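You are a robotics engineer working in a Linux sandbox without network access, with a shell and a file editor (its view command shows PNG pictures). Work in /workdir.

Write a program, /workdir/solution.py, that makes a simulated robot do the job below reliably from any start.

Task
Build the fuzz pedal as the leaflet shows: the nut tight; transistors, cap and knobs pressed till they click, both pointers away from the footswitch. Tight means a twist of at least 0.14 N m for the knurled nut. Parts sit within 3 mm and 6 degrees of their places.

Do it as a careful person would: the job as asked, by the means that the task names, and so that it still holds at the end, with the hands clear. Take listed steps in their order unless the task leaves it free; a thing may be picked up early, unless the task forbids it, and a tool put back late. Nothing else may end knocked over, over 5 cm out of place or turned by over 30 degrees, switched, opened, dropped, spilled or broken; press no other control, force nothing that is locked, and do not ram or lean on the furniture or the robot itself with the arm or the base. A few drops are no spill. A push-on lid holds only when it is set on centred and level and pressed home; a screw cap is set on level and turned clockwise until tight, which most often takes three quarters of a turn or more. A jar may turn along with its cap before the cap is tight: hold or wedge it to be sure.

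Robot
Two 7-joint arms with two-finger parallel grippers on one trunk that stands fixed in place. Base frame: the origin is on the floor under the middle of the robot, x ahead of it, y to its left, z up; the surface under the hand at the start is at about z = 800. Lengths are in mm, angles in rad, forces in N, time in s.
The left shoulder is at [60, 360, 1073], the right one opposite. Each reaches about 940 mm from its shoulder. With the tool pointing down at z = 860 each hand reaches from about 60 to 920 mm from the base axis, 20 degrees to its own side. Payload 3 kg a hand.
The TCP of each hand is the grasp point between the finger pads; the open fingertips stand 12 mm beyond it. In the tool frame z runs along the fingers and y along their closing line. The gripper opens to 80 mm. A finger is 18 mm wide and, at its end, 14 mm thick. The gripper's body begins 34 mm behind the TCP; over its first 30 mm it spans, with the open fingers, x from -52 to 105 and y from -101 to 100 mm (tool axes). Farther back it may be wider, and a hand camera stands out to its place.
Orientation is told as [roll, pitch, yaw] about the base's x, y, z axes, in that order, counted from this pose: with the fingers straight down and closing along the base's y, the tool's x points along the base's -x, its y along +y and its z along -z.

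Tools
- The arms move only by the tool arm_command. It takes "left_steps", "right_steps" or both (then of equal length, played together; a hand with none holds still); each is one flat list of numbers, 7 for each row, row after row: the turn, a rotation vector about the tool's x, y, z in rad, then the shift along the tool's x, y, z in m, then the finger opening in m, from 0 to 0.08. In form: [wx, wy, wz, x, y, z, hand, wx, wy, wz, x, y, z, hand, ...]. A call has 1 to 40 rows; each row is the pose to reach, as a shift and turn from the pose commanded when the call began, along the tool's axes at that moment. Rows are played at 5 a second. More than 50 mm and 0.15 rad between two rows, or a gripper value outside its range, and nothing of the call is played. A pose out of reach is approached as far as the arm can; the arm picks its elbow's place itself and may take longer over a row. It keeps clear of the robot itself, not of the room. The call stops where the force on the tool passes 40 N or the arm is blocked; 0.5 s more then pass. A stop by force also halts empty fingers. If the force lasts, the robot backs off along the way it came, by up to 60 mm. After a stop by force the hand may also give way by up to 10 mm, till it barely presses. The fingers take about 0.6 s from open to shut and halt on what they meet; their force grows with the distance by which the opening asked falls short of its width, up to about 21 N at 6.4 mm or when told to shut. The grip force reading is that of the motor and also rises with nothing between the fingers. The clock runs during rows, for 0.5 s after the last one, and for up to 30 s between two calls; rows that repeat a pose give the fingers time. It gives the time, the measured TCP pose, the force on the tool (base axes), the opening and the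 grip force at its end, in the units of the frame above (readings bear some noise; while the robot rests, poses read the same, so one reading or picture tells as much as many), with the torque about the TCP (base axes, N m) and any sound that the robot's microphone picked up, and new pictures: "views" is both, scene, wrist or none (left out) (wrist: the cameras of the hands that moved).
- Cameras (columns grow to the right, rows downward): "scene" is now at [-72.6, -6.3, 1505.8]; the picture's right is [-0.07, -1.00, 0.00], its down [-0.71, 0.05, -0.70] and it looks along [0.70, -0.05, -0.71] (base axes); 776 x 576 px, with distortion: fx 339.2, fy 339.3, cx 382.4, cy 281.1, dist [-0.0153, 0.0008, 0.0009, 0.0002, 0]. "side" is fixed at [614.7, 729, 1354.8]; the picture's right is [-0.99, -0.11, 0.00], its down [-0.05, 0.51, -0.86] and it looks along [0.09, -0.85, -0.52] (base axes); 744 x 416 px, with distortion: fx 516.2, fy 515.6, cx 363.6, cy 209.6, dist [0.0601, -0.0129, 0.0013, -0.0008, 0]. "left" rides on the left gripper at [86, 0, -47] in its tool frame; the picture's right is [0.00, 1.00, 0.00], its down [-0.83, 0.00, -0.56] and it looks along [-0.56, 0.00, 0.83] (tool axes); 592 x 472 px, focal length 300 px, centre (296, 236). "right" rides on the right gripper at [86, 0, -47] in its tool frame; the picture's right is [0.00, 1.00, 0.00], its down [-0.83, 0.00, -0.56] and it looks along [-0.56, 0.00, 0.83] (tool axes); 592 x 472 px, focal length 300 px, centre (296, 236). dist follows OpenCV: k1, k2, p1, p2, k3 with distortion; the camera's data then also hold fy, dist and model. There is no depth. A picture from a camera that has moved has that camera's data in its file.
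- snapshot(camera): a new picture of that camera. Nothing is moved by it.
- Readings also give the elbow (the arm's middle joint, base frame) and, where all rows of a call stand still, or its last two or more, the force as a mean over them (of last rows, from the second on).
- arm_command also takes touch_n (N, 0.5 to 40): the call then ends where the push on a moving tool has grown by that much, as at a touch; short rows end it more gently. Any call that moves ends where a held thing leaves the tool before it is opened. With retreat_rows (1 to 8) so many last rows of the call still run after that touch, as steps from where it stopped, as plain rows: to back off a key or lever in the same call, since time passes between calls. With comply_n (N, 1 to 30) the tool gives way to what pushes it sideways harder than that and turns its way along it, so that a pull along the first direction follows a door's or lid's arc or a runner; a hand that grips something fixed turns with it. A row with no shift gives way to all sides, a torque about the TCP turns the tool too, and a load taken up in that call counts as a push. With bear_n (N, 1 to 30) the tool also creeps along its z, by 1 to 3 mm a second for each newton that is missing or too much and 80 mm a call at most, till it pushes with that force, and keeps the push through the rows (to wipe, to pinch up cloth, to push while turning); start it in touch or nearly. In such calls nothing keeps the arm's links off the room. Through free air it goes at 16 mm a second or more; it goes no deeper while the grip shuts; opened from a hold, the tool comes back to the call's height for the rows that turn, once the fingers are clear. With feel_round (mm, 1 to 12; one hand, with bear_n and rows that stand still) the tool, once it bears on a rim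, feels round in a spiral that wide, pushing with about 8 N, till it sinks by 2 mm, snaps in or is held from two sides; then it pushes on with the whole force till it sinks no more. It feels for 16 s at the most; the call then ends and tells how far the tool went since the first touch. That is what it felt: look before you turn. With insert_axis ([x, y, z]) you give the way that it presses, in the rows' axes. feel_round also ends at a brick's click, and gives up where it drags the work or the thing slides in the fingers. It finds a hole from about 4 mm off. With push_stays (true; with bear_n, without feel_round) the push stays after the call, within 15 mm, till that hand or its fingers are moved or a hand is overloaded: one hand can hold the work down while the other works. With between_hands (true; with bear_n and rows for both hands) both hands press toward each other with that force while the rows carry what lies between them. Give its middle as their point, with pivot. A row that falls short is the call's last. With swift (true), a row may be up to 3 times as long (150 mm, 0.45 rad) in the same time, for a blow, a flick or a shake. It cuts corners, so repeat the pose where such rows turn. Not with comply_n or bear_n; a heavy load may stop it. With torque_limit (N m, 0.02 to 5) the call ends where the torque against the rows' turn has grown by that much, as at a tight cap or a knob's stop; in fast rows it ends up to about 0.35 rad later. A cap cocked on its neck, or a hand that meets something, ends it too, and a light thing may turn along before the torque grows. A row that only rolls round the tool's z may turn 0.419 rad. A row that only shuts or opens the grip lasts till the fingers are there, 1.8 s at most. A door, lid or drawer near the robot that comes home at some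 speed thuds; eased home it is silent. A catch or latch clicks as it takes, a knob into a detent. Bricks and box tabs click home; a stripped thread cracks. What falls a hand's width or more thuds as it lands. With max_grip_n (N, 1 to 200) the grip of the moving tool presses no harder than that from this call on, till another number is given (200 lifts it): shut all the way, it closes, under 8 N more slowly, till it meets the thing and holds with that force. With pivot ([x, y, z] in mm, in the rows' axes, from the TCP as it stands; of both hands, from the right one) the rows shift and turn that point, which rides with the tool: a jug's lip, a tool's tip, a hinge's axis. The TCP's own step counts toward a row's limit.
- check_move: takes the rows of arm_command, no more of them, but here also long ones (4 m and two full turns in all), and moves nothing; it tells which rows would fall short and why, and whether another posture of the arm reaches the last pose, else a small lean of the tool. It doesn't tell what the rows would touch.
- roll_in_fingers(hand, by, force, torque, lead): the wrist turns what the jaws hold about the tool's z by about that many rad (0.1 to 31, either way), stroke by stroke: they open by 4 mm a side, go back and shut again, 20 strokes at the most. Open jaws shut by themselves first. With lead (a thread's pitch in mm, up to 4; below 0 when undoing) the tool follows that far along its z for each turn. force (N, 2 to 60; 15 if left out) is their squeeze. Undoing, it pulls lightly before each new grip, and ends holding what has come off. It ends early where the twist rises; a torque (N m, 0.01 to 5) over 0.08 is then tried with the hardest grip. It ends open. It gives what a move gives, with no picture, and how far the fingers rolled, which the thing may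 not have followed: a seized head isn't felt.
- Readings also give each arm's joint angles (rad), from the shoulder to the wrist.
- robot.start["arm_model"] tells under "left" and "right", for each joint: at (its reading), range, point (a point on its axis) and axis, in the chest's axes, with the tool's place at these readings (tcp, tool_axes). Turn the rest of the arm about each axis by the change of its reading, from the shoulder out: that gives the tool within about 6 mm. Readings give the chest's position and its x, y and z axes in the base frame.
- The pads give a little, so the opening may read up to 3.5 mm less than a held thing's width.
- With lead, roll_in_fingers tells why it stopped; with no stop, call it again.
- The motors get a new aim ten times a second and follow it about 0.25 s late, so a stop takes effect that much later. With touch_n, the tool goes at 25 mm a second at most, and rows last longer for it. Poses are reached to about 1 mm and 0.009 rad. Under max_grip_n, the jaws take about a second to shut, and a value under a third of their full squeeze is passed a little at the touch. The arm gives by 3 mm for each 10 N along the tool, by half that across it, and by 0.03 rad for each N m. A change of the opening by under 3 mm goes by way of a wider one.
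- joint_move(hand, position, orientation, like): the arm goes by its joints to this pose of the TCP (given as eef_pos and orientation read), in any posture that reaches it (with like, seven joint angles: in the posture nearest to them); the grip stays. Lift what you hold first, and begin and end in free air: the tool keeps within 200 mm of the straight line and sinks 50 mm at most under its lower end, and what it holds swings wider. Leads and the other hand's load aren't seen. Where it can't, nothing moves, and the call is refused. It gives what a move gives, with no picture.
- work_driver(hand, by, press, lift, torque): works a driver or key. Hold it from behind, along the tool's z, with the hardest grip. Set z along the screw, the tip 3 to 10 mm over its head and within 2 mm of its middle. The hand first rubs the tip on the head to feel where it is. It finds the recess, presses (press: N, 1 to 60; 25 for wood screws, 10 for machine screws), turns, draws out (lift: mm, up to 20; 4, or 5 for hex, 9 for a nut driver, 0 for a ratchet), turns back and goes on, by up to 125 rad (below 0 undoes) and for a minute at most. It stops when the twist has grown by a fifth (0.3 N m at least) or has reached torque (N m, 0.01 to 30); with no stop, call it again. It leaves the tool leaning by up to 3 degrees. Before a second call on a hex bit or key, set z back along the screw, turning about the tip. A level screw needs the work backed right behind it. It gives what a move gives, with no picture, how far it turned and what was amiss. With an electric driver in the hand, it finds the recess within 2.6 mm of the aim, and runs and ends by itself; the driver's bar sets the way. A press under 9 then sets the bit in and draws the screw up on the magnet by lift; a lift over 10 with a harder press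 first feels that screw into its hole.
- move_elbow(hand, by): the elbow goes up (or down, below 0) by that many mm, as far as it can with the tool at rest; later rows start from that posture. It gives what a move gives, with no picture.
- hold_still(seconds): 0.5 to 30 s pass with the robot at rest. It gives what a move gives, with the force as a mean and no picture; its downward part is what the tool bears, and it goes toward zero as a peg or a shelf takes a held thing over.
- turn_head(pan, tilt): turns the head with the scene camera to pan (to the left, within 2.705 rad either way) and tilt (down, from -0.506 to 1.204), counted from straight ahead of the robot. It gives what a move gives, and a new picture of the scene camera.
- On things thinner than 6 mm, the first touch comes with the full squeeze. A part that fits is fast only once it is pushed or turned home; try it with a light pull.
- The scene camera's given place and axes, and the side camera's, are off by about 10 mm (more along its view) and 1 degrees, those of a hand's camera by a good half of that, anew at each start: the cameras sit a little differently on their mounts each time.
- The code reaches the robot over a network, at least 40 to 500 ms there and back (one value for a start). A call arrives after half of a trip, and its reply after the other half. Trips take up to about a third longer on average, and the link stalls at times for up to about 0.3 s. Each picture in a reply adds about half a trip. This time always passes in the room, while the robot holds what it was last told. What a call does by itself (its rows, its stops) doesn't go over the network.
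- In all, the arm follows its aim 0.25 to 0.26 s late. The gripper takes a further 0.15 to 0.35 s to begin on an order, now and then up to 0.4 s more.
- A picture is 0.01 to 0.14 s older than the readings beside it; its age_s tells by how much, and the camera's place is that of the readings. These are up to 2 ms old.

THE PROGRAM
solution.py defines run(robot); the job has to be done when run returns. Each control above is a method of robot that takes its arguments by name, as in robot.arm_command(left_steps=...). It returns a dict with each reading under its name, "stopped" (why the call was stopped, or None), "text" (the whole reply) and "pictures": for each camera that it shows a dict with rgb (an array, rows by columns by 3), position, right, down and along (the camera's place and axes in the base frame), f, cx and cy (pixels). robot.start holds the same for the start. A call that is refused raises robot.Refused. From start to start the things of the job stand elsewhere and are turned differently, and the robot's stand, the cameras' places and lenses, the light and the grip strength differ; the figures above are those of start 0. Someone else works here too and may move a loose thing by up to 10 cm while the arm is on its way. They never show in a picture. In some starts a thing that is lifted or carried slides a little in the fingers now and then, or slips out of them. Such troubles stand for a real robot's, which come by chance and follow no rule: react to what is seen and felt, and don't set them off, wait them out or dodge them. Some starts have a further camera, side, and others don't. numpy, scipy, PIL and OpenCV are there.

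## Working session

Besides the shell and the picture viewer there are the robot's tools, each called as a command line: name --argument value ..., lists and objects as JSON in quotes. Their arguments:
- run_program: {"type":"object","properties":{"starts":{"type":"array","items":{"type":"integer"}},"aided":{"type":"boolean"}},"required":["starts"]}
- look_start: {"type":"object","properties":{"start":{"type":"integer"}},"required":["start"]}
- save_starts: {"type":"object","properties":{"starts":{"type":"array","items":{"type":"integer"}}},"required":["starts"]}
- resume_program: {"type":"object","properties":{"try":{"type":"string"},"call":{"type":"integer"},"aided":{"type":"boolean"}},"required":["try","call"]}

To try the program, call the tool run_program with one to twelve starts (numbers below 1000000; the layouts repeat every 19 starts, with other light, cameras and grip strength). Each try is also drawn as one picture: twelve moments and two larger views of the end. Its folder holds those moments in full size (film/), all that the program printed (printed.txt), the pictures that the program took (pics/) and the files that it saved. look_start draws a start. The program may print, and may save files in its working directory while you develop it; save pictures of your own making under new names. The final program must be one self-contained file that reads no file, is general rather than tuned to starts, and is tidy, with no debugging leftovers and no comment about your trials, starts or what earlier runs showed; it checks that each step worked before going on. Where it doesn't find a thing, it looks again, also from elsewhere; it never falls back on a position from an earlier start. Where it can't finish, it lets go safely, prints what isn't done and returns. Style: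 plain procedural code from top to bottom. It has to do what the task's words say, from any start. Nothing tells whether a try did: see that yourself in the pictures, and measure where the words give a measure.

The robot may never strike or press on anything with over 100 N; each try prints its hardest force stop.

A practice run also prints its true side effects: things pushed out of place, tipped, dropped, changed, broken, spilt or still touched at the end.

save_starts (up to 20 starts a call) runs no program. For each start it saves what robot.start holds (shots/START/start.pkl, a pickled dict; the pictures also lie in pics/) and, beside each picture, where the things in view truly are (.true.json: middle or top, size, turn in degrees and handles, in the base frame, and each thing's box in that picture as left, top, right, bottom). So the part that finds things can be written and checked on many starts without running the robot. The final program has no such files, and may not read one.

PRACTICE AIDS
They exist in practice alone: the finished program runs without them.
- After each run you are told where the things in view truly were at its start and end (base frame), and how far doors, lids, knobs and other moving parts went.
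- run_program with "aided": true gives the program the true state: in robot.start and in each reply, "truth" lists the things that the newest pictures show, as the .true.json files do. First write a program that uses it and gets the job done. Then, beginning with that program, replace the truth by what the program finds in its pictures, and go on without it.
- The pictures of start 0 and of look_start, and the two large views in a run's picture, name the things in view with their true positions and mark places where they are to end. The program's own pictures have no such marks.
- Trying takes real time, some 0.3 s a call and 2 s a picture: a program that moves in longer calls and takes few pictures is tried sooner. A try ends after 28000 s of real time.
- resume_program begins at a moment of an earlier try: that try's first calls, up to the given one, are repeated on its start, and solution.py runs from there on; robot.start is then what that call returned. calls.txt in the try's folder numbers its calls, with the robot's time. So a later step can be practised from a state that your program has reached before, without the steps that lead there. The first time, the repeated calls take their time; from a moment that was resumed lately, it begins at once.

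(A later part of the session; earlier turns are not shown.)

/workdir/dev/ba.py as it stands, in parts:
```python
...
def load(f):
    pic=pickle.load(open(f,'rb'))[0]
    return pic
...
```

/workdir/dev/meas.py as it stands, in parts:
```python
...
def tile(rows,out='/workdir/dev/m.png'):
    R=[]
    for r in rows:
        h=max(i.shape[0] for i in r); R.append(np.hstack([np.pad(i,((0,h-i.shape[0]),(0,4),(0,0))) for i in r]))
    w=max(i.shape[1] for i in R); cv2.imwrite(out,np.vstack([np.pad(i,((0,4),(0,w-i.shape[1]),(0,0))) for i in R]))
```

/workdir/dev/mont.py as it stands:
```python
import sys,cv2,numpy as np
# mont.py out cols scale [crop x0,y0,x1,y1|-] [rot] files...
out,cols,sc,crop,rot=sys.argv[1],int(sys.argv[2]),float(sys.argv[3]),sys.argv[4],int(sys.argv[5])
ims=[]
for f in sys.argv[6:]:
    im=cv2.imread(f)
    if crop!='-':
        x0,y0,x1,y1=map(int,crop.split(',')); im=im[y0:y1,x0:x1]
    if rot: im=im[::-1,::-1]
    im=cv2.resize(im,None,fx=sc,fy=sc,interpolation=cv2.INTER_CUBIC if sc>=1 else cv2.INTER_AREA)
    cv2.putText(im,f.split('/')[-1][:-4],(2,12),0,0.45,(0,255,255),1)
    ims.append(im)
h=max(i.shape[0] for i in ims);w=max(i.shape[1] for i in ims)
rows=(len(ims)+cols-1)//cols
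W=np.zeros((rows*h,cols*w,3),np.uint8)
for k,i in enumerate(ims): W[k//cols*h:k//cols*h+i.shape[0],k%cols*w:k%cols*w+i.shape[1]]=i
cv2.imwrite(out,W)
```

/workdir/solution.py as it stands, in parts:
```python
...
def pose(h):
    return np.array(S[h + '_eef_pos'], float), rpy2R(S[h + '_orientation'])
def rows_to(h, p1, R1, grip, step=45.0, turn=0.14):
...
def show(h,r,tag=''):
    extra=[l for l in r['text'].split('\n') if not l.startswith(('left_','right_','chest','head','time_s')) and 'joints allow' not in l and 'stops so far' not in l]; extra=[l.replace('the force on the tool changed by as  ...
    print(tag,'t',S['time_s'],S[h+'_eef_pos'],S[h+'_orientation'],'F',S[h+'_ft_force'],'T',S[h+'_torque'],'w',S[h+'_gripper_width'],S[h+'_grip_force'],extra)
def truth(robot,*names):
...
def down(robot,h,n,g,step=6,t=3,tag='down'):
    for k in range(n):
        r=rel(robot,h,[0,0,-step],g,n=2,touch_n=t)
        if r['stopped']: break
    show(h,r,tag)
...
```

resume_program --try "020_start0" --call 444 --aided true

```text
start 0: the program ran to its end; ended at 655 s after 33 calls; force stops 0; side effects: none; picture: runs/021_start0/film.png
truly, at the start (base frame, mm): fuzz circuit board middle [659.0, -100.0, 840.0], turned -90.0 degrees; nine volt battery middle [777.0, -156.0, 816.0], turned -79.0 degrees; pedal cover middle [615.0, 105.0, 829.0], turned -90.0 degrees; germanium transistor middle [556.0, -246.0, 820.0], turned 81.0 degrees; germanium transistor middle [509.0, 32.0, 808.0], turned 86.0 degrees; knurled nut middle [730.0, 124.0, 805.0], turned 60.0 degrees; footswitch cap middle [491.0, 107.0, 806.0], turned 45.0 degrees; pointer knob middle [729.0, 248.0, 808.0], turned -48.0 degrees; pointer knob middle [753.0, 76.0, 808.0], turned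 -98.0 degrees; jack plug middle [768.0, -260.0, 807.0], turned -90.0 degrees; jack plug middle [768.0, -300.0, 807.0], turned -90.0 degrees; fuzz pedal leaflet middle [615.0, -485.0, 933.0], turned -90.0 degrees; jack plug middle [776.0, -133.0, 807.0], turned -74.0 degrees; jack plug middle [765.0, -95.0, 807.0], turned -74.0 degrees; cell tester middle [800.0, -420.0, 814.0], turned -90.0 degrees; pedal base middle [615.0, 0.0, 846.0], turned -90.0 degrees
truly, at the end (base frame, mm): fuzz circuit board middle [642.0, -4.0, 846.0], turned -96.0 degrees; pedal cover middle [610.0, -1.0, 837.0], turned -95.0 degrees; germanium transistor middle [599.0, -162.0, 817.0], turned 129.0 degrees; knurled nut middle [550.0, 4.0, 859.0], turned 42.0 degrees; footswitch cap middle [550.0, 4.0, 878.0], turned 41.0 degrees; pointer knob middle [665.0, 8.0, 864.0], turned -77.0 degrees; pointer knob middle [753.0, 76.0, 808.0], turned -98.0 degrees; pedal base middle [610.0, -1.0, 846.0], turned -95.0 degrees; pedal work board middle [615.0, 0.0, 810.0], turned -90.0 degrees; cable tester test button middle [812.0, 20.0, 842.0], slid to -0.0 (shut 0.0, open 3.0); cable tester in socket middle [822.0, -30.0, 841.0], turned to 0.0 degrees (shut 0.0, open 30.0); jack plug middle [765.0, -95.0, 807.0], turned -74.0 degrees; cable tester out socket middle [822.0, 70.0, 841.0], turned to 0.0 degrees (shut 0.0, open 30.0); cable tester middle [830.0, 20.0, 820.0], turned -90.0 degrees; jack plug middle [776.0, -133.0, 807.0], turned -74.0 degrees; hook-up wire middle [760.0, 188.0, 802.0], turned -90.0 degrees
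truly, parts that move: cable tester test button slides from 0 (shut) to 3 (open) mm: -0 at the start, -0 to -0 on the way, -0 at the end; cable tester out socket turns from 0 (shut) to 30 (open) degrees: 0 at the start, 0 to 0 on the way, 0 at the end; cable tester in socket turns from 0 (shut) to 30 (open) degrees: 0 at the start, 0 to 0 on the way, 0 at the end
 633.8 [664.8, 6.9, 885.3] [0.0, 0.0, 0.323] F [-0.4, 0.4, 1.7] T [0.01, 0.03, -0.02] w 0.0 16.8 ['stopped in row 4 (left hand): TOUCH']
   TRUE pointer knob [665.0, 9.0, 864.0] -76.0 0 [856.0, 873.0]
   TRUE pointer knob [753.0, 76.0, 808.0] -98.0 0 [800.0, 817.0]
press10 t 636.0 [664.9, 6.9, 885.3] [0.0, 0.0, 0.323] F [-0.4, -0.3, 0.3] T [0.0, 0.0, 0.02] w 0.0 16.7 ['stopped in row 6 (left hand): TOUCH']
   TRUE pointer knob [665.0, 9.0, 864.0] -76.0 0 [856.0, 873.0]
   TRUE pointer knob [753.0, 76.0, 808.0] -98.0 0 [800.0, 817.0]
press15 t 638.0 [664.9, 6.9, 885.2] [-0.002, 0.0, 0.321] F [-2.3, 2.2, 10.7] T [0.04, 0.15, -0.01] w 0.0 16.4 []
   TRUE pointer knob [665.0, 8.0, 864.0] -76.0 0 [856.0, 873.0]
   TRUE pointer knob [753.0, 76.0, 808.0] -98.0 0 [800.0, 817.0]
  runin 0 [ 0.1  0.2 -0.1] [0. 0. 2.]
at t 643.3 [665.2, 8.3, 879.9] [0.0, 0.0, 0.332] F [-0.2, 1.0, 0.4] T [0.01, 0.02, 0.0] w 31.8 0.1 []
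grip t 644.6 [665.3, 8.4, 879.9] [0.0, 0.0, 0.332] F [0.8, 0.5, 0.5] T [0.01, 0.02, -0.06] w 17.7 21.2 []
   TRUE pointer knob [665.0, 8.0, 865.0] -76.0 0 [856.0, 873.0]
   TRUE pointer knob [753.0, 76.0, 808.0] -98.0 0 [800.0, 817.0]
roll t 646.1 [665.2, 8.1, 879.9] [-0.003, -0.002, 0.26] F [-0.5, 0.6, 0.7] T [-0.02, -0.03, 0.17] w 17.8 20.8 []
   TRUE pointer knob [665.0, 8.0, 865.0] -78.0 0 [856.0, 873.0]
   TRUE pointer knob [753.0, 76.0, 808.0] -98.0 0 [800.0, 817.0]
   TRUE pedal base [610.0, -1.0, 846.0] -95.0 0 [812.0, 880.0]
roll t 647.7 [665.3, 8.1, 880.1] [-0.002, 0.005, 0.175] F [0.5, 0.0, 0.3] T [0.0, 0.0, 0.12] w 17.7 20.9 []
   TRUE pointer knob [665.0, 8.0, 865.0] -77.0 0 [856.0, 873.0]
   TRUE pointer knob [753.0, 76.0, 808.0] -98.0 0 [800.0, 817.0]
   TRUE pedal base [610.0, -1.0, 846.0] -95.0 0 [812.0, 880.0]
roll t 649.3 [665.3, 8.0, 880.0] [-0.003, 0.005, 0.099] F [0.8, -0.3, -0.5] T [-0.04, -0.05, 0.11] w 18.0 20.8 []
   TRUE pointer knob [665.0, 8.0, 865.0] -78.0 0 [856.0, 873.0]
   TRUE pointer knob [753.0, 76.0, 808.0] -98.0 0 [800.0, 817.0]
   TRUE pedal base [610.0, -1.0, 846.0] -95.0 0 [812.0, 880.0]
pull t 650.8 [664.9, 8.2, 880.9] [-0.002, 0.003, 0.098] F [-0.8, -0.2, -2.5] T [0.02, 0.0, 0.06] w 18.0 20.8 []
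   TRUE pointer knob [665.0, 8.0, 866.0] -77.0 0 [857.0, 874.0]
   TRUE pointer knob [753.0, 76.0, 808.0] -98.0 0 [800.0, 817.0]
   TRUE pedal base [610.0, -1.0, 846.0] -95.0 0 [812.0, 880.0]
   TRUE pointer knob [665.0, 8.0, 864.0] -77.0 0 [856.0, 873.0]
   TRUE pointer knob [753.0, 76.0, 808.0] -98.0 0 [800.0, 817.0]
```

```bash
cd /workdir; grep -v '753.0' runs/021_start0/printed.txt | cut -c1-230
```

```text
top t 632.4 [664.7, 6.9, 885.3] [0.0, 0.0, 0.323] F [0.5, -0.2, 0.5] T [0.0, 0.0, 0.0] w 0.0 16.3 ['heard: snap', 'stopped in row 2 (left hand): TOUCH']
press6 t 633.8 [664.8, 6.9, 885.3] [0.0, 0.0, 0.323] F [-0.4, 0.4, 1.7] T [0.01, 0.03, -0.02] w 0.0 16.8 ['stopped in row 4 (left hand): TOUCH']
   TRUE pointer knob [665.0, 9.0, 864.0] -76.0 0 [856.0, 873.0]
press10 t 636.0 [664.9, 6.9, 885.3] [0.0, 0.0, 0.323] F [-0.4, -0.3, 0.3] T [0.0, 0.0, 0.02] w 0.0 16.7 ['stopped in row 6 (left hand): TOUCH']
   TRUE pointer knob [665.0, 9.0, 864.0] -76.0 0 [856.0, 873.0]
press15 t 638.0 [664.9, 6.9, 885.2] [-0.002, 0.0, 0.321] F [-2.3, 2.2, 10.7] T [0.04, 0.15, -0.01] w 0.0 16.4 []
   TRUE pointer knob [665.0, 8.0, 864.0] -76.0 0 [856.0, 873.0]
  runin 0 [ 0.1  0.2 -0.1] [0. 0. 2.]
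at t 643.3 [665.2, 8.3, 879.9] [0.0, 0.0, 0.332] F [-0.2, 1.0, 0.4] T [0.01, 0.02, 0.0] w 31.8 0.1 []
grip t 644.6 [665.3, 8.4, 879.9] [0.0, 0.0, 0.332] F [0.8, 0.5, 0.5] T [0.01, 0.02, -0.06] w 17.7 21.2 []
   TRUE pointer knob [665.0, 8.0, 865.0] -76.0 0 [856.0, 873.0]
roll t 646.1 [665.2, 8.1, 879.9] [-0.003, -0.002, 0.26] F [-0.5, 0.6, 0.7] T [-0.02, -0.03, 0.17] w 17.8 20.8 []
   TRUE pointer knob [665.0, 8.0, 865.0] -78.0 0 [856.0, 873.0]
   TRUE pedal base [610.0, -1.0, 846.0] -95.0 0 [812.0, 880.0]
roll t 647.7 [665.3, 8.1, 880.1] [-0.002, 0.005, 0.175] F [0.5, 0.0, 0.3] T [0.0, 0.0, 0.12] w 17.7 20.9 []
   TRUE pointer knob [665.0, 8.0, 865.0] -77.0 0 [856.0, 873.0]
   TRUE pedal base [610.0, -1.0, 846.0] -95.0 0 [812.0, 880.0]
roll t 649.3 [665.3, 8.0, 880.0] [-0.003, 0.005, 0.099] F [0.8, -0.3, -0.5] T [-0.04, -0.05, 0.11] w 18.0 20.8 []
   TRUE pointer knob [665.0, 8.0, 865.0] -78.0 0 [856.0, 873.0]
   TRUE pedal base [610.0, -1.0, 846.0] -95.0 0 [812.0, 880.0]
pull t 650.8 [664.9, 8.2, 880.9] [-0.002, 0.003, 0.098] F [-0.8, -0.2, -2.5] T [0.02, 0.0, 0.06] w 18.0 20.8 []
   TRUE pointer knob [665.0, 8.0, 866.0] -77.0 0 [857.0, 874.0]
   TRUE pedal base [610.0, -1.0, 846.0] -95.0 0 [812.0, 880.0]
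   TRUE pointer knob [665.0, 8.0, 864.0] -77.0 0 [856.0, 873.0]
```

```bash
cd /workdir
mkdir -p src; cat > src/10_arm.py <<'EOF'
"""Builds the fuzz pedal of the leaflet. Lengths are in mm, poses are 4 x 4 matrices in the base frame."""
import itertools

import cv2
import numpy as np
from scipy import ndimage
from scipy.optimize import least_squares
from scipy.spatial.transform import Rotation

HANDS = ('left', 'right')
SIDE = {'left': 1.0, 'right': -1.0}
UP = np.array([0.0, 0.0, 1.0])
TABLE_Z = 800.0
MAT_Z = 812.0

state = {}


# ---------------------------------------------------------------- geometry

def unit(v):
    return v / np.maximum(np.linalg.norm(v, axis=-1, keepdims=True), 1e-9)


def pose_of(position=(0, 0, 0), turn=(0, 0, 0)):
    """Pose from a position and a rotation vector; either may be a list of them."""
    position, turn = np.broadcast_arrays(np.asarray(position, float), np.asarray(turn, float))
    pose = np.tile(np.eye(4), position.shape[:-1] + (1, 1))
    pose[..., :3, :3] = Rotation.from_rotvec(turn.reshape(-1, 3).copy()).as_matrix().reshape(position.shape + (3,))
    pose[..., :3, 3] = position
    return pose


def spin(angle):
    return pose_of(turn=np.multiply.outer(angle, UP))


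def pitch(angle):
    return pose_of(turn=np.multiply.outer(angle, [0.0, 1.0, 0.0]))


def raised(pose, height):
    return pose_of(np.multiply.outer(height, UP)) @ pose


def inverse(pose):
    return np.linalg.inv(pose)


def apply(pose, points):
    return np.asarray(points, float) @ np.swapaxes(pose[..., :3, :3], -1, -2) + pose[..., None, :3, 3]


def turn_of(pose):
    return Rotation.from_matrix(pose[..., :3, :3]).as_rotvec()


def heading(vector):
    return np.arctan2(vector[..., 1], vector[..., 0])


def angle_between(a, b):
    return np.arccos(np.clip(np.sum(unit(a) * unit(b), -1), -1, 1))


def wrapped(angle):
    return (angle + np.pi) % (2 * np.pi) - np.pi


def box_points(xs, ys, zs, step):
    """Points on the faces of a box."""
    axes = [np.linspace(a, b, int(np.ceil(abs(b - a) / step)) + 1) for a, b in (xs, ys, zs)]
    points = np.stack(np.meshgrid(*axes), -1).reshape(-1, 3)
    return points[((points == points.min(0)) | (points == points.max(0))).any(1)]


def ring_points(radius, z, count):
    angles = np.arange(count) * 2 * np.pi / count
    return np.c_[radius * np.cos(angles), radius * np.sin(angles), np.full(count, z)]


# ---------------------------------------------------------------- the arms

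DOWN = pitch(np.pi)
CAMERA_TILT = 0.5973
CAMERA_MOUNT = pose_of((86, 0, -47)) @ pitch(-CAMERA_TILT) @ spin(np.pi / 2)
REST_JOINTS = np.array([0.0, 0.2, 0.0, 1.8, 0.0, 1.1, -0.785])
TIP = 12.5


def take_reading(reply):
    state['reading'] = reply
    state['sounds'] += [line[6:].strip() for line in reply['text'].split('\n') if line.startswith('heard:')]
    return reply


def tool_pose(hand):
    reading = state['reading']
    turn = Rotation.from_euler('xyz', reading[hand + '_orientation']).as_rotvec()
    return pose_of(reading[hand + '_eef_pos'], turn) @ DOWN


def joints(hand):
    return np.array(state['reading'][hand + '_joint angles'], float)


def width(hand):
    return state['reading'][hand + '_gripper_width']


def forward(hand, angles):
    """Tool poses, joint axes and joint points for rows of joint angles."""
    arm = state['arms'][hand]
    moved = np.tile(state['chest'], (len(angles), 1, 1))
    axes, points = [], []
    for i in range(7):
        axis, point = unit(np.array(arm['axis'][i])), np.array(arm['point'][i])
        axes.append(moved[:, :3, :3] @ axis)
        points.append(apply(moved, [point])[:, 0])
        turned = pose_of(point, np.outer(angles[:, i] - arm['at'][i], axis))
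        moved = moved @ turned @ pose_of(-point)
    tool = pose_of(arm['tcp'], Rotation.from_matrix(np.transpose(arm['tool_axes'])).as_rotvec())
    return moved @ tool, np.stack(axes, 1), np.stack(points, 1)


def solve_joints(hand, poses):
    """Joint angles for tool poses, and whether each is reached well inside the joint ranges."""
    low, high = np.transpose(state['arms'][hand]['range'])
    angles = np.tile(REST_JOINTS, (len(poses), 1))
    for step in range(22):
        tools, axes, points = forward(hand, angles)
        error = np.c_[(poses[:, :3, 3] - tools[:, :3, 3]) / 400, turn_of(poses @ inverse(tools))]
        if step == 0:
            angles[:, 6] += np.sum(error[:, 3:] * axes[:, 6], 1)
            continue
        rates = np.concatenate([np.cross(axes, tools[:, None, :3, 3] - points) / 400, axes], 2)
        jacobian = np.swapaxes(rates, 1, 2)
        pull = (REST_JOINTS - angles) * [0.3, 0, 0.3, 0, 0.1, 0, 0] * (step < 16)
        wanted = error[..., None] - jacobian @ pull[..., None]
        change = pull + (rates @ np.linalg.solve(jacobian @ rates + 0.002 * np.eye(6), wanted))[..., 0]
        angles += change / np.maximum(1, np.abs(change).max(1, keepdims=True) / 0.5)
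        angles[:, 3] = np.maximum(angles[:, 3], 0.55)
    angles[:, 6] = REST_JOINTS[6] + wrapped(angles[:, 6] - REST_JOINTS[6])
    inside = ((angles > low + 0.12) & (angles < high - 0.12)).all(1) & (angles[:, 3] > 0.72)
    return angles, inside & (np.abs(error).max(1) < 0.004)


def line(start, goal, step=45.0, turn_step=0.13):
    """Poses along the straight line from start (left out) to goal."""
    shift, turn = goal[:3, 3] - start[:3, 3], turn_of(goal @ inverse(start))
    count = int(max(1, np.ceil(np.linalg.norm(shift) / step), np.ceil(np.linalg.norm(turn) / turn_step)))
    share = np.arange(1, count + 1)[:, None] / count
    return list(pose_of(start[:3, 3] + share * shift, share * turn) @ pose_of(turn=turn_of(start)))


def follow(robot, hand, poses, opening=None, **options):
    """Plays the poses as rows. Returns why the arm stopped early, or None."""
    if opening is not None:
        state['opening'][hand] = float(np.clip(opening, 0, 80))
    origin = tool_pose(hand)
    for first in range(0, len(poses), 40):
        batch = np.array(poses[first:first + 40])
        steps = inverse(origin) @ batch
        rows = np.c_[turn_of(steps), steps[:, :3, 3] / 1000, np.full(len(steps), state['opening'][hand] / 1000)]
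        reply = take_reading(robot.arm_command(**{hand + '_steps': rows.ravel().tolist()}, **options))
        if reply['stopped']:
            return reply['stopped']
        origin = batch[-1]
    return None


def move(robot, hand, goal, step=45.0, opening=None, **options):
    return follow(robot, hand, line(tool_pose(hand), goal, step), opening, **options)


def set_opening(robot, hand, opening, **options):
    follow(robot, hand, [tool_pose(hand)], opening, **options)


def miss(hand, goal):
    """How far the tool is from a pose, with a turn counted at 50 mm from the TCP."""
    offset = inverse(goal) @ tool_pose(hand)
    return np.linalg.norm(offset[:3, 3]) + 50 * np.linalg.norm(turn_of(offset))


def start_state(robot):
    start = robot.start
    chest = pose_of(start['chest position'], Rotation.from_matrix(np.transpose(start['chest axes'])).as_rotvec())
    state.clear()
    state.update(arms=start['arm_model'], chest=chest, sounds=[], held={}, parts={}, fitted=[],
                 opening={hand: 80.0 for hand in HANDS}, mount={hand: CAMERA_MOUNT for hand in HANDS})
    take_reading(start)
EOF
cat > dev/t_ik.py <<'EOF'
import pickle,glob,sys,time
exec(open('/workdir/src/10_arm.py').read())
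class Rb: pass
r=Rb(); r.start=pickle.load(open('/workdir/shots/0/start.pkl','rb')); start_state(r)
print(CAMERA_MOUNT.round(3)); print(tool_pose('left').round(3))
for f in sorted(glob.glob('/workdir/runs/0*/v_*.pkl'))[::6]:
    d=pickle.load(open(f,'rb'))
    if len(d)<3: continue
    state['reading']=d[2]
    for h in HANDS:
        T=tool_pose(h); q=joints(h)
        if T[2,3]>1050: continue
        F=forward(h,q[None])[0][0]
        t=time.time(); a,ok=solve_joints(h,T[None])
        print(f[14:],h[0],T[:3,3].round(),(F-T)[:3,3].round(1),q.round(2),a[0].round(2),ok[0],round(time.time()-t,3))
EOF
python dev/t_ik.py
```

```text
[[  0.     -0.827  -0.562  86.   ]
 [  1.      0.      0.      0.   ]
 [  0.     -0.562   0.827 -47.   ]
 [  0.      0.      0.      1.   ]]
[[-1.0000e+00  0.0000e+00  0.0000e+00  5.2530e+02]
 [ 0.0000e+00  1.0000e+00  0.0000e+00  3.2890e+02]
 [-0.0000e+00  0.0000e+00 -1.0000e+00  1.0998e+03]
 [ 0.0000e+00  0.0000e+00  0.0000e+00  1.0000e+00]]
005_start0/v_c4.pkl r [617. -32. 960.] [-0.2  0.6  1. ] [0.32 0.46 0.16 1.72 0.25 1.07 1.14] [0.25 0.47 0.25 1.72 0.2  1.06 1.16] True 0.057
006_start0/v_held.pkl r [ 661. -100.  859.] [-0.3  0.   0.3] [-0.05  0.66  0.51  1.79 -0.44  0.8  -2.47] [ 0.24  0.6   0.18  1.8  -0.15  0.75 -2.64] True 0.058
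008_start0/v_pre.pkl r [509.  32. 844.] [ 0.6 -0.3  0.7] [ 0.58  0.48  0.13  2.05 -0.11  0.62  0.79] [ 0.4   0.5   0.32  2.04 -0.26  0.64  0.89] True 0.057
010_start0/v_down.pkl r [632.  15. 856.] [-0.4 -0.8 -0.5] [ 0.43  0.68  0.18  1.67 -0.15  0.8   0.67] [ 0.37  0.69  0.25  1.66 -0.22  0.81  0.71] True 0.057
011_start0/v_down.pkl r [633. -14. 852.] [ 0.2 -0.3  0.5] [ 0.92  0.61 -0.37  1.97  0.01  0.3   0.63] [ 0.41  0.58  0.13  1.93 -0.66  0.39  1.09] True 0.059
012_start0/v_e.pkl r [ 556. -247.  839.] [ 0.2 -0.5  0.2] [ 1.14  0.49 -0.81  2.3   0.04  0.62  1.91] [ 0.19  0.35  0.1   2.26 -0.58  0.72  2.34] False 0.057
013_start0/v_c2.pkl r [614.   0. 915.] [-0.2 -0.3 -0.4] [ 0.29  0.54  0.32  1.76 -0.2   0.88 -2.44] [ 0.34  0.53  0.26  1.76 -0.16  0.87 -2.47] True 0.057
014_start0/v_n3.pkl l [556.  -0. 874.] [ 0.  -0.2  0.6] [ 0.42  0.46  0.22  1.98 -0.15  0.7   0.72] [ 0.35  0.47  0.29  1.98 -0.2   0.71  0.76] True 0.062
018_start0/v_cap3.pkl l [491.  85. 876.] [-0.2  0.3 -0.1] [-0.61  1.41  1.56  2.09 -1.47  1.84 -3.24] [ 0.36  0.32  0.29  2.18 -0.46  0.93 -3.74] False 0.06
019_start0/v_cap3.pkl l [491.  87. 876.] [ 0.2 -0.1  0.4] [ 1.77  0.69 -1.15  2.19  0.43  0.91  1.91] [ 0.35  0.31  0.29  2.19 -0.47  0.92 -3.73] False 0.061
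019_start0/v_kc1.pkl l [756. 249. 851.] [-0.2  0.   0.1] [-0.1   0.77  0.32  1.55 -0.29  0.86  0.32] [ 0.1   0.74  0.07  1.56 -0.06  0.84  0.19] True 0.061
020_start0/v_k2.pkl l [665.   8. 916.] [ 0. -0. -0.] [ 1.13  0.8  -0.78  1.54  0.61  1.06  0.53] [ 0.34  0.64  0.23  1.57 -0.17  0.95  0.96] True 0.06
```

```bash
cd /workdir; cat > src/20_space.py <<'EOF'


# ---------------------------------------------------------------- free space

MAP_CORNER = np.array([250.0, -750.0])
MAP_SIZE = (900, 1500)
HIGH_Z = 1080.0
PARKED = {hand: pose_of((340, 440 * SIDE[hand], 1150)) @ DOWN for hand in HANDS}
BODY_POINTS = np.vstack([
    box_points((-18, 18), (-104, 104), (-60, -34), 12), box_points((-23, 23), (-104, 104), (-110, -70), 20),
    box_points((-52, -27), (-18, 18), (-81, -44), 12), box_points((75, 110), (-14, 14), (-82, -48), 12),
    box_points((30, 75), (-14, 14), (-100, -80), 15), box_points((-95, -45), (-25, 25), (-160, -115), 17)]
    + [ring_points(48, z, 16) for z in (-110, -140, -170, -200)])
BALL_POINTS = np.vstack([ring_points(1, 0, 16), ring_points(0.8, -0.6, 12), ring_points(0.4, -0.92, 6)])


def disc(radius):
    return cv2.getStructuringElement(cv2.MORPH_ELLIPSE, (2 * radius + 1, 2 * radius + 1))


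def cells(points):
    index = np.clip((points[..., :2] - MAP_CORNER + 0.5).astype(int), 0, np.subtract(MAP_SIZE, 1))
    return index[..., 0], index[..., 1]


def set_heights(heights):
    """Keeps a map of what stands on the bench, widened a little for the fingers and more for the hand."""
    heights = heights.astype(np.float32)
    state['near'] = cv2.dilate(heights, disc(2))
    state['wide'] = cv2.dilate(heights, disc(9)) + 3


def finger_points(shut, opened):
    """The room that the fingers take between two openings."""
    finger = np.vstack([box_points((-9, 9), (shut / 2 + 1, opened / 2 + 14.5), (-4.5, TIP), 3.5),
                        box_points((-10.5, 10.5), (shut / 2 + 7, opened / 2 + 26), (-34, -4.5), 5.5)])
    return np.vstack([finger, finger * [1, -1, 1]])


def room_under(points, heights):
    return (points[..., 2] - heights[cells(points)]).min(-1)


def hand_room(poses, shut, opened):
    """Free height under the gripper in each pose; below zero it would touch."""
    return np.minimum(room_under(apply(poses, finger_points(shut, opened)), state['near']),
                      room_under(apply(poses, BODY_POINTS), state['wide']))


def arm_room(hand, angles):
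    """Free height under the wrist and forearm for rows of joint angles."""
    points = forward(hand, angles)[2]
    wrist, elbow = points[:, 5], points[:, 3]
    middles = np.stack([points[:, 6] * 0.1 + (wrist + points[:, 6]) * 0.45]
                       + [wrist + share * (elbow - wrist) for share in (0, 0.15, 0.3, 0.5, 0.7)], 1)
    return room_under((middles[:, :, None] + 72 * BALL_POINTS).reshape(len(angles), -1, 3), state['wide'])


def usable(hand, poses):
    """Joint angles for the poses, and whether the arm reaches each without touching anything."""
    angles, reached = solve_joints(hand, poses)
    return angles, reached & (arm_room(hand, angles) > 0)


def travel(robot, hand, goal, opening=None):
    """Goes up, over everything in the way, and down to the goal. Tells whether the hand got there."""
    other = HANDS[hand == 'left']
    if goal is not PARKED[hand] and not state['held'].get(other) and miss(other, PARKED[other]) > 40:
        travel(robot, other, PARKED[other])
    here = tool_pose(hand)
    margin = 45 if state['held'].get(hand) else 18
    routes = []
    for level in np.arange(min(here[2, 3], goal[2, 3]), max(here[2, 3], goal[2, 3], HIGH_Z + 90) + 1, 30.0):
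        ends = np.array([raised(pose, max(level - pose[2, 3], 0)) for pose in (here, goal)])
        angles, reached = solve_joints(hand, ends)
        angles[0, 6] = joints(hand)[6] + wrapped(angles[0, 6] - joints(hand)[6])
        count = int(np.abs(angles[1] - angles[0]).sum() / 0.04) + 2
        between = np.linspace(angles[0], angles[1], count)
        poses = forward(hand, between)[0]
        room = min(hand_room(poses, 0, 80).min() - margin, arm_room(hand, between).min())
        routes.append((room, ends, poses, angles[1]))
        if room > 0:
            break
    _, ends, poses, posture = max(routes, key=lambda route: route[0])
    rows = line(here, ends[0]) if ends[0, 2, 3] > here[2, 3] + 1 else [here]
    for pose, after in zip(poses[1:-1], list(poses[2:-1]) + [ends[1]]):
        if len(line(rows[-1], after)) > 1:
            rows += line(rows[-1], pose)
    rows += line(rows[-1], ends[1]) + (line(ends[1], goal) if ends[1, 2, 3] > goal[2, 3] + 1 else [])
    stopped = follow(robot, hand, rows + [goal], opening)
    if not stopped and miss(hand, goal) > 3:
        move(robot, hand, goal)
    return miss(hand, goal) < 4


def viewing_pose(target, distance, yaw, slant):
    """Tool poses whose camera looks at the target along the heading yaw, slant away from straight down."""
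    camera = pose_of(target) @ spin(yaw) @ pitch(-np.asarray(slant)) @ DOWN @ spin(np.pi / 2)
    return camera @ pose_of(np.multiply.outer(distance, -UP)) @ inverse(CAMERA_MOUNT)


def photo(robot, hand):
    picture = take_reading(robot.snapshot(camera=hand))['pictures'][hand]
    axes = Rotation.from_matrix(np.c_[picture['right'], picture['down'], picture['along']])
    lens = np.array([[picture['f'], 0, picture['cx'] - 0.5], [0, picture['f'], picture['cy'] - 0.5], [0, 0, 1]])
    return {'rgb': np.ascontiguousarray(picture['rgb']), 'hand': hand, 'lens': lens, 'opening': width(hand),
            'given': pose_of(picture['position'], axes.as_rotvec())}


def stereo_pair(robot, hand, target, height, yaw, slant):
    """Two pictures taken side by side, from the usable viewpoint nearest to the one asked for."""
    yaws, slants = np.array(list(itertools.product(yaw + np.array([0, -0.3, 0.3, -0.6, 0.6, -1, 1]),
                                                   slant + np.array([0, 0.15, 0.3])))).T
    middle = viewing_pose(target, (height - target[2]) / np.cos(slants), yaws, slants)
    poses = np.array([middle @ pose_of((0, shift, 0)) for shift in (-28, 28)])
    flat = poses.reshape(-1, 4, 4)
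    good = (usable(hand, flat)[1] & (hand_room(flat, 0, 80) > 15)).reshape(2, -1).all(0)
    if not good.any():
        return []
    return [photo(robot, hand) for pose in poses[:, np.argmax(good)] if travel(robot, hand, pose, 80)]


def overview(robot):
    """Stereo pairs of the bench from above all that may stand on it."""
    set_heights(np.full(MAP_SIZE, HIGH_Z - 12))
    for hand in HANDS:
        here = tool_pose(hand)
        move(robot, hand, raised(here, max(HIGH_Z + 50 - here[2, 3], 1)))
    pairs = []
    for hand in HANDS:
        side = SIDE[hand]
        for y, yaw, slant in ((260, 0.7, 0.55), (40, -1.0, 0.3), (120, -2.6, 0.05)):
            pairs.append(stereo_pair(robot, hand, (700, side * y, MAT_Z), HIGH_Z + 130, side * yaw, slant))
    return [pair for pair in pairs if len(pair) == 2]
EOF
cat > dev/main_data.py <<'EOF'

import pickle,time
def truths(robot):
    t=robot.snapshot(camera='scene')['truth']; return t['things'] if isinstance(t,dict) else t
def run(robot):
    start_state(robot)
    t0=time.time()
    high=overview(robot)
    print('high',len(high),time.time()-t0,state['reading']['time_s'])
    b=[x for x in robot.start['truth']['things']] if isinstance(robot.start['truth'],dict) else robot.start['truth']
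    b+=truths(robot)
    c=np.array([x for x in b if x['name']=='pedal base'][0]['centre'])
    H=np.full(MAP_SIZE,885.); X,Y=np.mgrid[:900,:1500]+MAP_CORNER[:,None,None]
    m=(Y<c[1]-270)&(X>c[0]-100)&(X<c[0]+60); H[m]=np.clip(800+2*(X[m]-c[0]+100),885,1068)
    set_heights(H)
    low=[]
    for hand in ('right','left'):
        s=SIDE[hand]
        for x,y,yaw,slant in ((70,70,-2.9,0.1),(60,210,-2.9,0.1),(20,210,0.3,0.35),(10,70,-0.3,0.35)):
            p=stereo_pair(robot,hand,(c[0]+x,c[1]+s*y,MAT_Z),1045,s*yaw,slant); low.append(p)
            T=tool_pose(hand); print(hand,len(p),T[:3,3].round(),np.round(state['reading'][hand+'_orientation'],2),(joints(hand)-solve_joints(hand,T[None])[0][0]).round(2))
    print(time.time()-t0,state['reading']['time_s'])
    pickle.dump({'high':high,'low':low,'start':{k:v for k,v in robot.start.items() if k not in('pictures',)}},open('survey.pkl','wb'))
EOF
cat src/10_arm.py src/20_space.py dev/main_data.py > solution.py
```

```text
(no output)
```

run_program --starts '[3]' --aided true

```text
start 3: the program crashed; ended at 8 s after 5 calls; force stops 0; side effects: none; picture: runs/022_start3/film.png
truly, at the start (base frame, mm): fuzz circuit board middle [760.0, 0.0, 840.0], turned -90.0 degrees; nine volt battery middle [863.0, -18.0, 814.0], turned -54.0 degrees; pedal cover middle [715.0, 205.0, 829.0], turned -90.0 degrees; germanium transistor middle [667.0, -47.0, 820.0], turned -56.0 degrees; germanium transistor middle [857.0, 124.0, 808.0], turned 90.0 degrees; knurled nut middle [726.0, 400.0, 805.0], turned 57.0 degrees; footswitch cap middle [625.0, -29.0, 818.0], turned 0.0 degrees; pointer knob middle [844.0, 198.0, 808.0], turned 72.0 degrees; pointer knob middle [677.0, 390.0, 808.0], turned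 -60.0 degrees; pedal base middle [715.0, 100.0, 846.0], turned -90.0 degrees; pedal work board middle [715.0, 100.0, 810.0], turned -90.0 degrees; fuzz pedal leaflet middle [715.0, -385.0, 933.0], turned -90.0 degrees; hook-up wire middle [860.0, 288.0, 802.0], turned -90.0 degrees; pedal circuit board middle [915.0, 290.0, 810.0], turned -90.0 degrees; soldering iron middle [964.0, 420.0, 848.0], turned -90.0 degrees; cable tester out socket middle [922.0, 170.0, 841.0], turned to 0.0 degrees (shut 0.0, open 30.0)
truly, at the end (base frame, mm): fuzz circuit board middle [760.0, 0.0, 840.0], turned -90.0 degrees; nine volt battery middle [863.0, -18.0, 814.0], turned -54.0 degrees; pedal cover middle [715.0, 205.0, 829.0], turned -90.0 degrees; germanium transistor middle [667.0, -47.0, 820.0], turned -56.0 degrees; germanium transistor middle [857.0, 124.0, 808.0], turned 90.0 degrees; knurled nut middle [726.0, 400.0, 805.0], turned 57.0 degrees; footswitch cap middle [625.0, -29.0, 818.0], turned 0.0 degrees; pointer knob middle [844.0, 198.0, 808.0], turned 72.0 degrees; pointer knob middle [677.0, 390.0, 808.0], turned -60.0 degrees; pedal base middle [715.0, 100.0, 846.0], turned -90.0 degrees; pedal work board middle [715.0, 100.0, 810.0], turned -90.0 degrees; cable tester test button middle [912.0, 120.0, 842.0], slid to -0.0 (shut 0.0, open 3.0)
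truly, parts that move: cable tester out socket turns from 0 (shut) to 30 (open) degrees: 0 at the start, 0 to 0 on the way, 0 at the end; cable tester test button slides from 0 (shut) to 3 (open) mm: -0 at the start, -0 to -0 on the way, -0 at the end
Traceback (most recent call last):
  File "solution.py", line 334, in run
    high=overview(robot)
  File "solution.py", line 325, in overview
    pairs.append(stereo_pair(robot, hand, (700, side * y, MAT_Z), HIGH_Z + 130, side * yaw, slant))
                 ~~~~~~~~~~~^^^^^^^^^^^^^^^^^^^^^^^^^^^^^^^^^^^^^^^^^^^^^^^^^^^^^^^^^^^^^^^^^^^^^^
  File "solution.py", line 312, in stereo_pair
    return [photo(robot, hand) for pose in poses[:, np.argmax(good)] if travel(robot, hand, pose, 80)]
            ~~~~~^^^^^^^^^^^^^
  File "solution.py", line 298, in photo
    return {'rgb': np.ascontiguousarray(picture['rgb']), 'hand': hand, 'lens': lens, 'opening': width(hand),
                                                                                                ~~~~~^^^^^^
  File "solution.py", line 108, in width
    return state['reading'][hand + '_gripper_width']
           ~~~~~~~~~~~~~~~~^^^^^^^^^^^^^^^^^^^^^^^^^
KeyError: 'left_gripper_width'
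```

```bash
cd /workdir; python - <<'EOF'
s=open('src/10_arm.py').read()
s=s.replace("    state['reading'] = reply\n","    state['reading'].update(reply)\n").replace("chest=chest, sounds=[],","chest=chest, reading={}, sounds=[],")
open('src/10_arm.py','w').write(s)
EOF
cat src/10_arm.py src/20_space.py dev/main_data.py > solution.py
```

```text
(no output)
```

run_program --starts '[3]' --aided true

```text
start 3: the program ran to its end; ended at 107 s after 60 calls; force stops 0; side effects: none; picture: runs/023_start3/film.png
truly, at the start (base frame, mm): fuzz circuit board middle [760.0, 0.0, 840.0], turned -90.0 degrees; nine volt battery middle [863.0, -18.0, 814.0], turned -54.0 degrees; pedal cover middle [715.0, 205.0, 829.0], turned -90.0 degrees; germanium transistor middle [667.0, -47.0, 820.0], turned -56.0 degrees; germanium transistor middle [857.0, 124.0, 808.0], turned 90.0 degrees; knurled nut middle [726.0, 400.0, 805.0], turned 57.0 degrees; footswitch cap middle [625.0, -29.0, 818.0], turned 0.0 degrees; pointer knob middle [844.0, 198.0, 808.0], turned 72.0 degrees; pointer knob middle [677.0, 390.0, 808.0], turned -60.0 degrees; pedal base middle [715.0, 100.0, 846.0], turned -90.0 degrees; pedal work board middle [715.0, 100.0, 810.0], turned -90.0 degrees; fuzz pedal leaflet middle [715.0, -385.0, 933.0], turned -90.0 degrees; hook-up wire middle [860.0, 288.0, 802.0], turned -90.0 degrees; pedal circuit board middle [915.0, 290.0, 810.0], turned -90.0 degrees; soldering iron middle [964.0, 420.0, 848.0], turned -90.0 degrees; cable tester out socket middle [922.0, 170.0, 841.0], turned to 0.0 degrees (shut 0.0, open 30.0)
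truly, at the end (base frame, mm): fuzz circuit board middle [760.0, 0.0, 840.0], turned -90.0 degrees; nine volt battery middle [863.0, -18.0, 814.0], turned -54.0 degrees; pedal cover middle [715.0, 205.0, 829.0], turned -90.0 degrees; germanium transistor middle [667.0, -47.0, 820.0], turned -56.0 degrees; germanium transistor middle [857.0, 124.0, 808.0], turned 90.0 degrees; knurled nut middle [726.0, 400.0, 805.0], turned 57.0 degrees; footswitch cap middle [625.0, -29.0, 818.0], turned 0.0 degrees; pointer knob middle [844.0, 198.0, 808.0], turned 72.0 degrees; pointer knob middle [677.0, 390.0, 808.0], turned -60.0 degrees; pedal base middle [715.0, 100.0, 846.0], turned -90.0 degrees; pedal work board middle [715.0, 100.0, 810.0], turned -90.0 degrees; hook-up wire middle [860.0, 288.0, 802.0], turned -90.0 degrees; cable tester out socket middle [922.0, 170.0, 841.0], turned to 0.0 degrees (shut 0.0, open 30.0); cable tester test button middle [912.0, 120.0, 842.0], slid to -0.0 (shut 0.0, open 3.0); cable tester middle [930.0, 120.0, 820.0], turned -90.0 degrees; pedal circuit board middle [915.0, 290.0, 810.0], turned -90.0 degrees
truly, parts that move: cable tester out socket turns from 0 (shut) to 30 (open) degrees: 0 at the start, 0 to 0 on the way, 0 at the end; cable tester test button slides from 0 (shut) to 3 (open) mm: -0 at the start, -0 to -0 on the way, -0 at the end; cable tester in socket turns from 0 (shut) to 30 (open) degrees: 0 at the start, 0 to 0 on the way, 0 at the end
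high 6 72.38670420646667 49.0
right 2 [750.  10. 961.] [0.  0.5 2.9] [-0.2   0.04  0.28 -0.02 -0.22  0.09  0.09]
right 0 [750.  10. 961.] [0.  0.5 2.9] [-0.2   0.04  0.28 -0.02 -0.22  0.09  0.09]
right 2 [698. -70. 991.] [-0.   0.1 -0.3] [-0. -0.  0.  0. -0. -0. -0.]
right 2 [673.  44. 990.] [-0.   0.1  0.3] [-0.03  0.    0.05  0.   -0.03  0.    0.02]
left 2 [762. 135. 963.] [-0.   0.5 -2.9] [-0.11  0.01  0.12 -0.01 -0.09  0.03  0.05]
left 2 [752. 277. 963.] [ 0.   0.5 -2.9] [-0.2   0.01  0.22 -0.02 -0.17  0.04  0.11]
left 2 [716. 332. 979.] [0.   0.24 0.3 ] [ 0.11  0.   -0.14 -0.    0.08  0.01 -0.04]
left 2 [721. 201. 978.] [ 0.    0.25 -0.3 ] [ 0.08 -0.   -0.11  0.    0.06 -0.   -0.03]
154.3561086654663 106.2
```

```bash
cd /workdir; cat runs/023_start3/printed.txt; ls -la runs/023_start3
```

```text
high 6 72.38670420646667 49.0
right 2 [750.  10. 961.] [0.  0.5 2.9] [-0.2   0.04  0.28 -0.02 -0.22  0.09  0.09]
right 0 [750.  10. 961.] [0.  0.5 2.9] [-0.2   0.04  0.28 -0.02 -0.22  0.09  0.09]
right 2 [698. -70. 991.] [-0.   0.1 -0.3] [-0. -0.  0.  0. -0. -0. -0.]
right 2 [673.  44. 990.] [-0.   0.1  0.3] [-0.03  0.    0.05  0.   -0.03  0.    0.02]
left 2 [762. 135. 963.] [-0.   0.5 -2.9] [-0.11  0.01  0.12 -0.01 -0.09  0.03  0.05]
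left 2 [752. 277. 963.] [ 0.   0.5 -2.9] [-0.2   0.01  0.22 -0.02 -0.17  0.04  0.11]
left 2 [716. 332. 979.] [0.   0.24 0.3 ] [ 0.11  0.   -0.14 -0.    0.08  0.01 -0.04]
left 2 [721. 201. 978.] [ 0.    0.25 -0.3 ] [ 0.08 -0.   -0.11  0.    0.06 -0.   -0.03]
154.3561086654663 106.2
total 22872
drwxr-xr-x  4 agent agent     4096 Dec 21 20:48 .
drwxr-xr-x 24 agent agent     4096 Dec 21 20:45 ..
-rw-r--r--  1 agent agent     1232 Jan  1  1970 calls.txt
drwxr-xr-x  2 agent agent     4096 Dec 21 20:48 film
-rw-r--r--  1 agent agent  1561153 Jan  1  1970 film.png
drwxr-xr-x  2 agent agent     4096 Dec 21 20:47 pics
-rw-r--r--  1 agent agent      721 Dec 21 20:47 printed.txt
-rw-r--r--  1 agent agent    15080 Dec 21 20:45 solution.py
-rw-r--r--  1 agent agent 21812376 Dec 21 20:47 survey.pkl
```

```bash
cd /workdir; ls runs/023_start3/pics | head -8; python dev/mont.py dev/m.png 4 0.55 - 1 $(ls runs/023_start3/pics/*_left.png runs/023_start3/pics/*_right.png | sort | tail -26 | awk 'NR%2==1')
```

```text
000_left.json
000_left.png
000_right.json
000_right.png
000_scene.json
000_scene.png
000_side.json
000_side.png
```

View /workdir/dev/m.png

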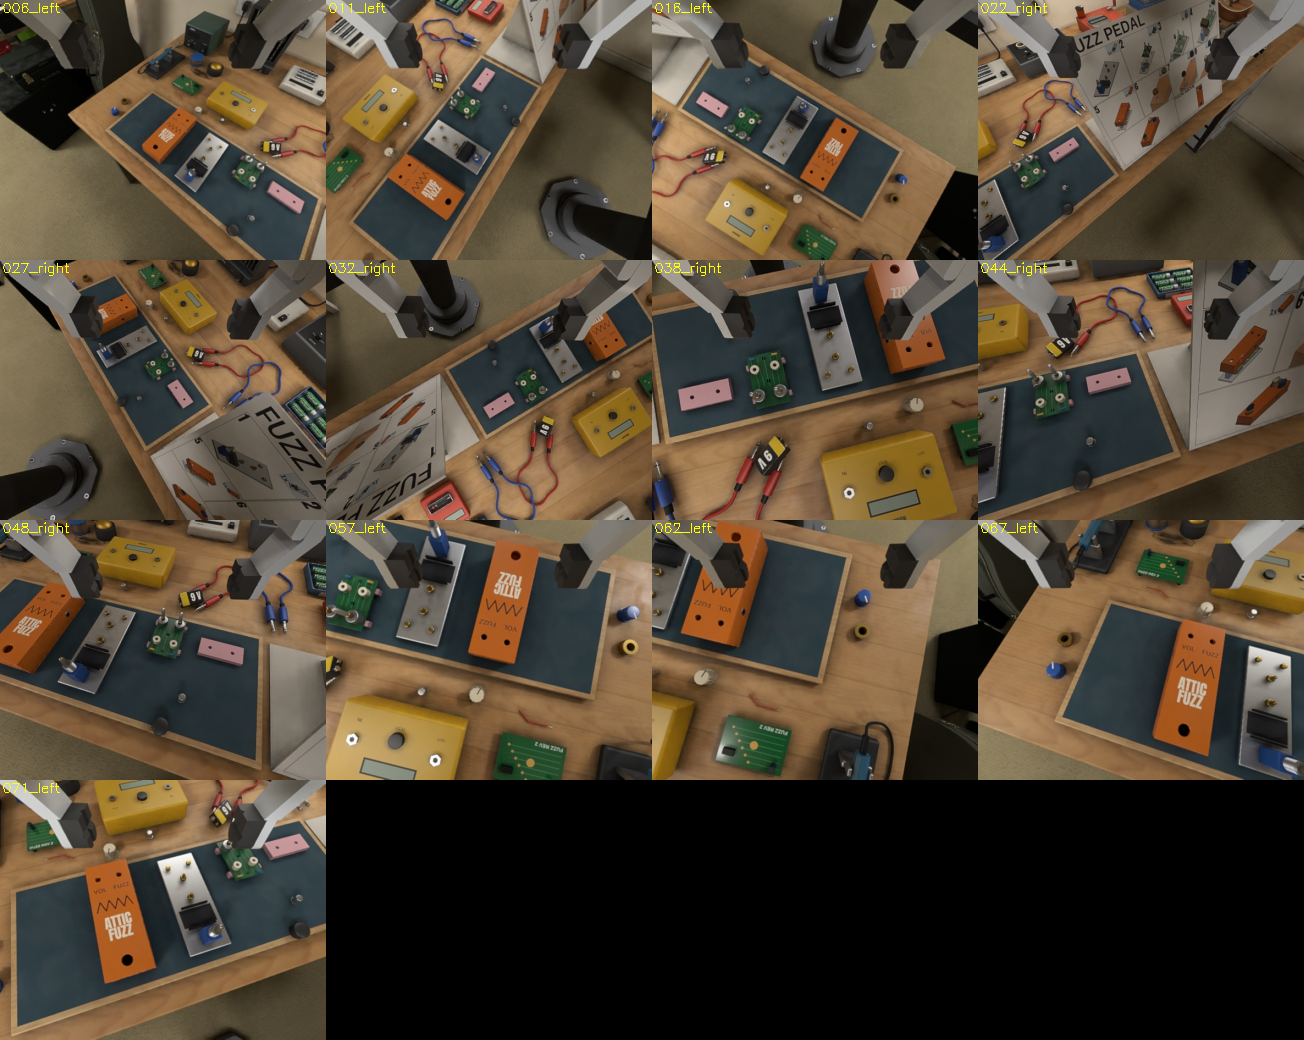

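```bash
df -h /workdir | tail -1
```

```text
/dev/vda        252G  1.8G   80G   3% /
```

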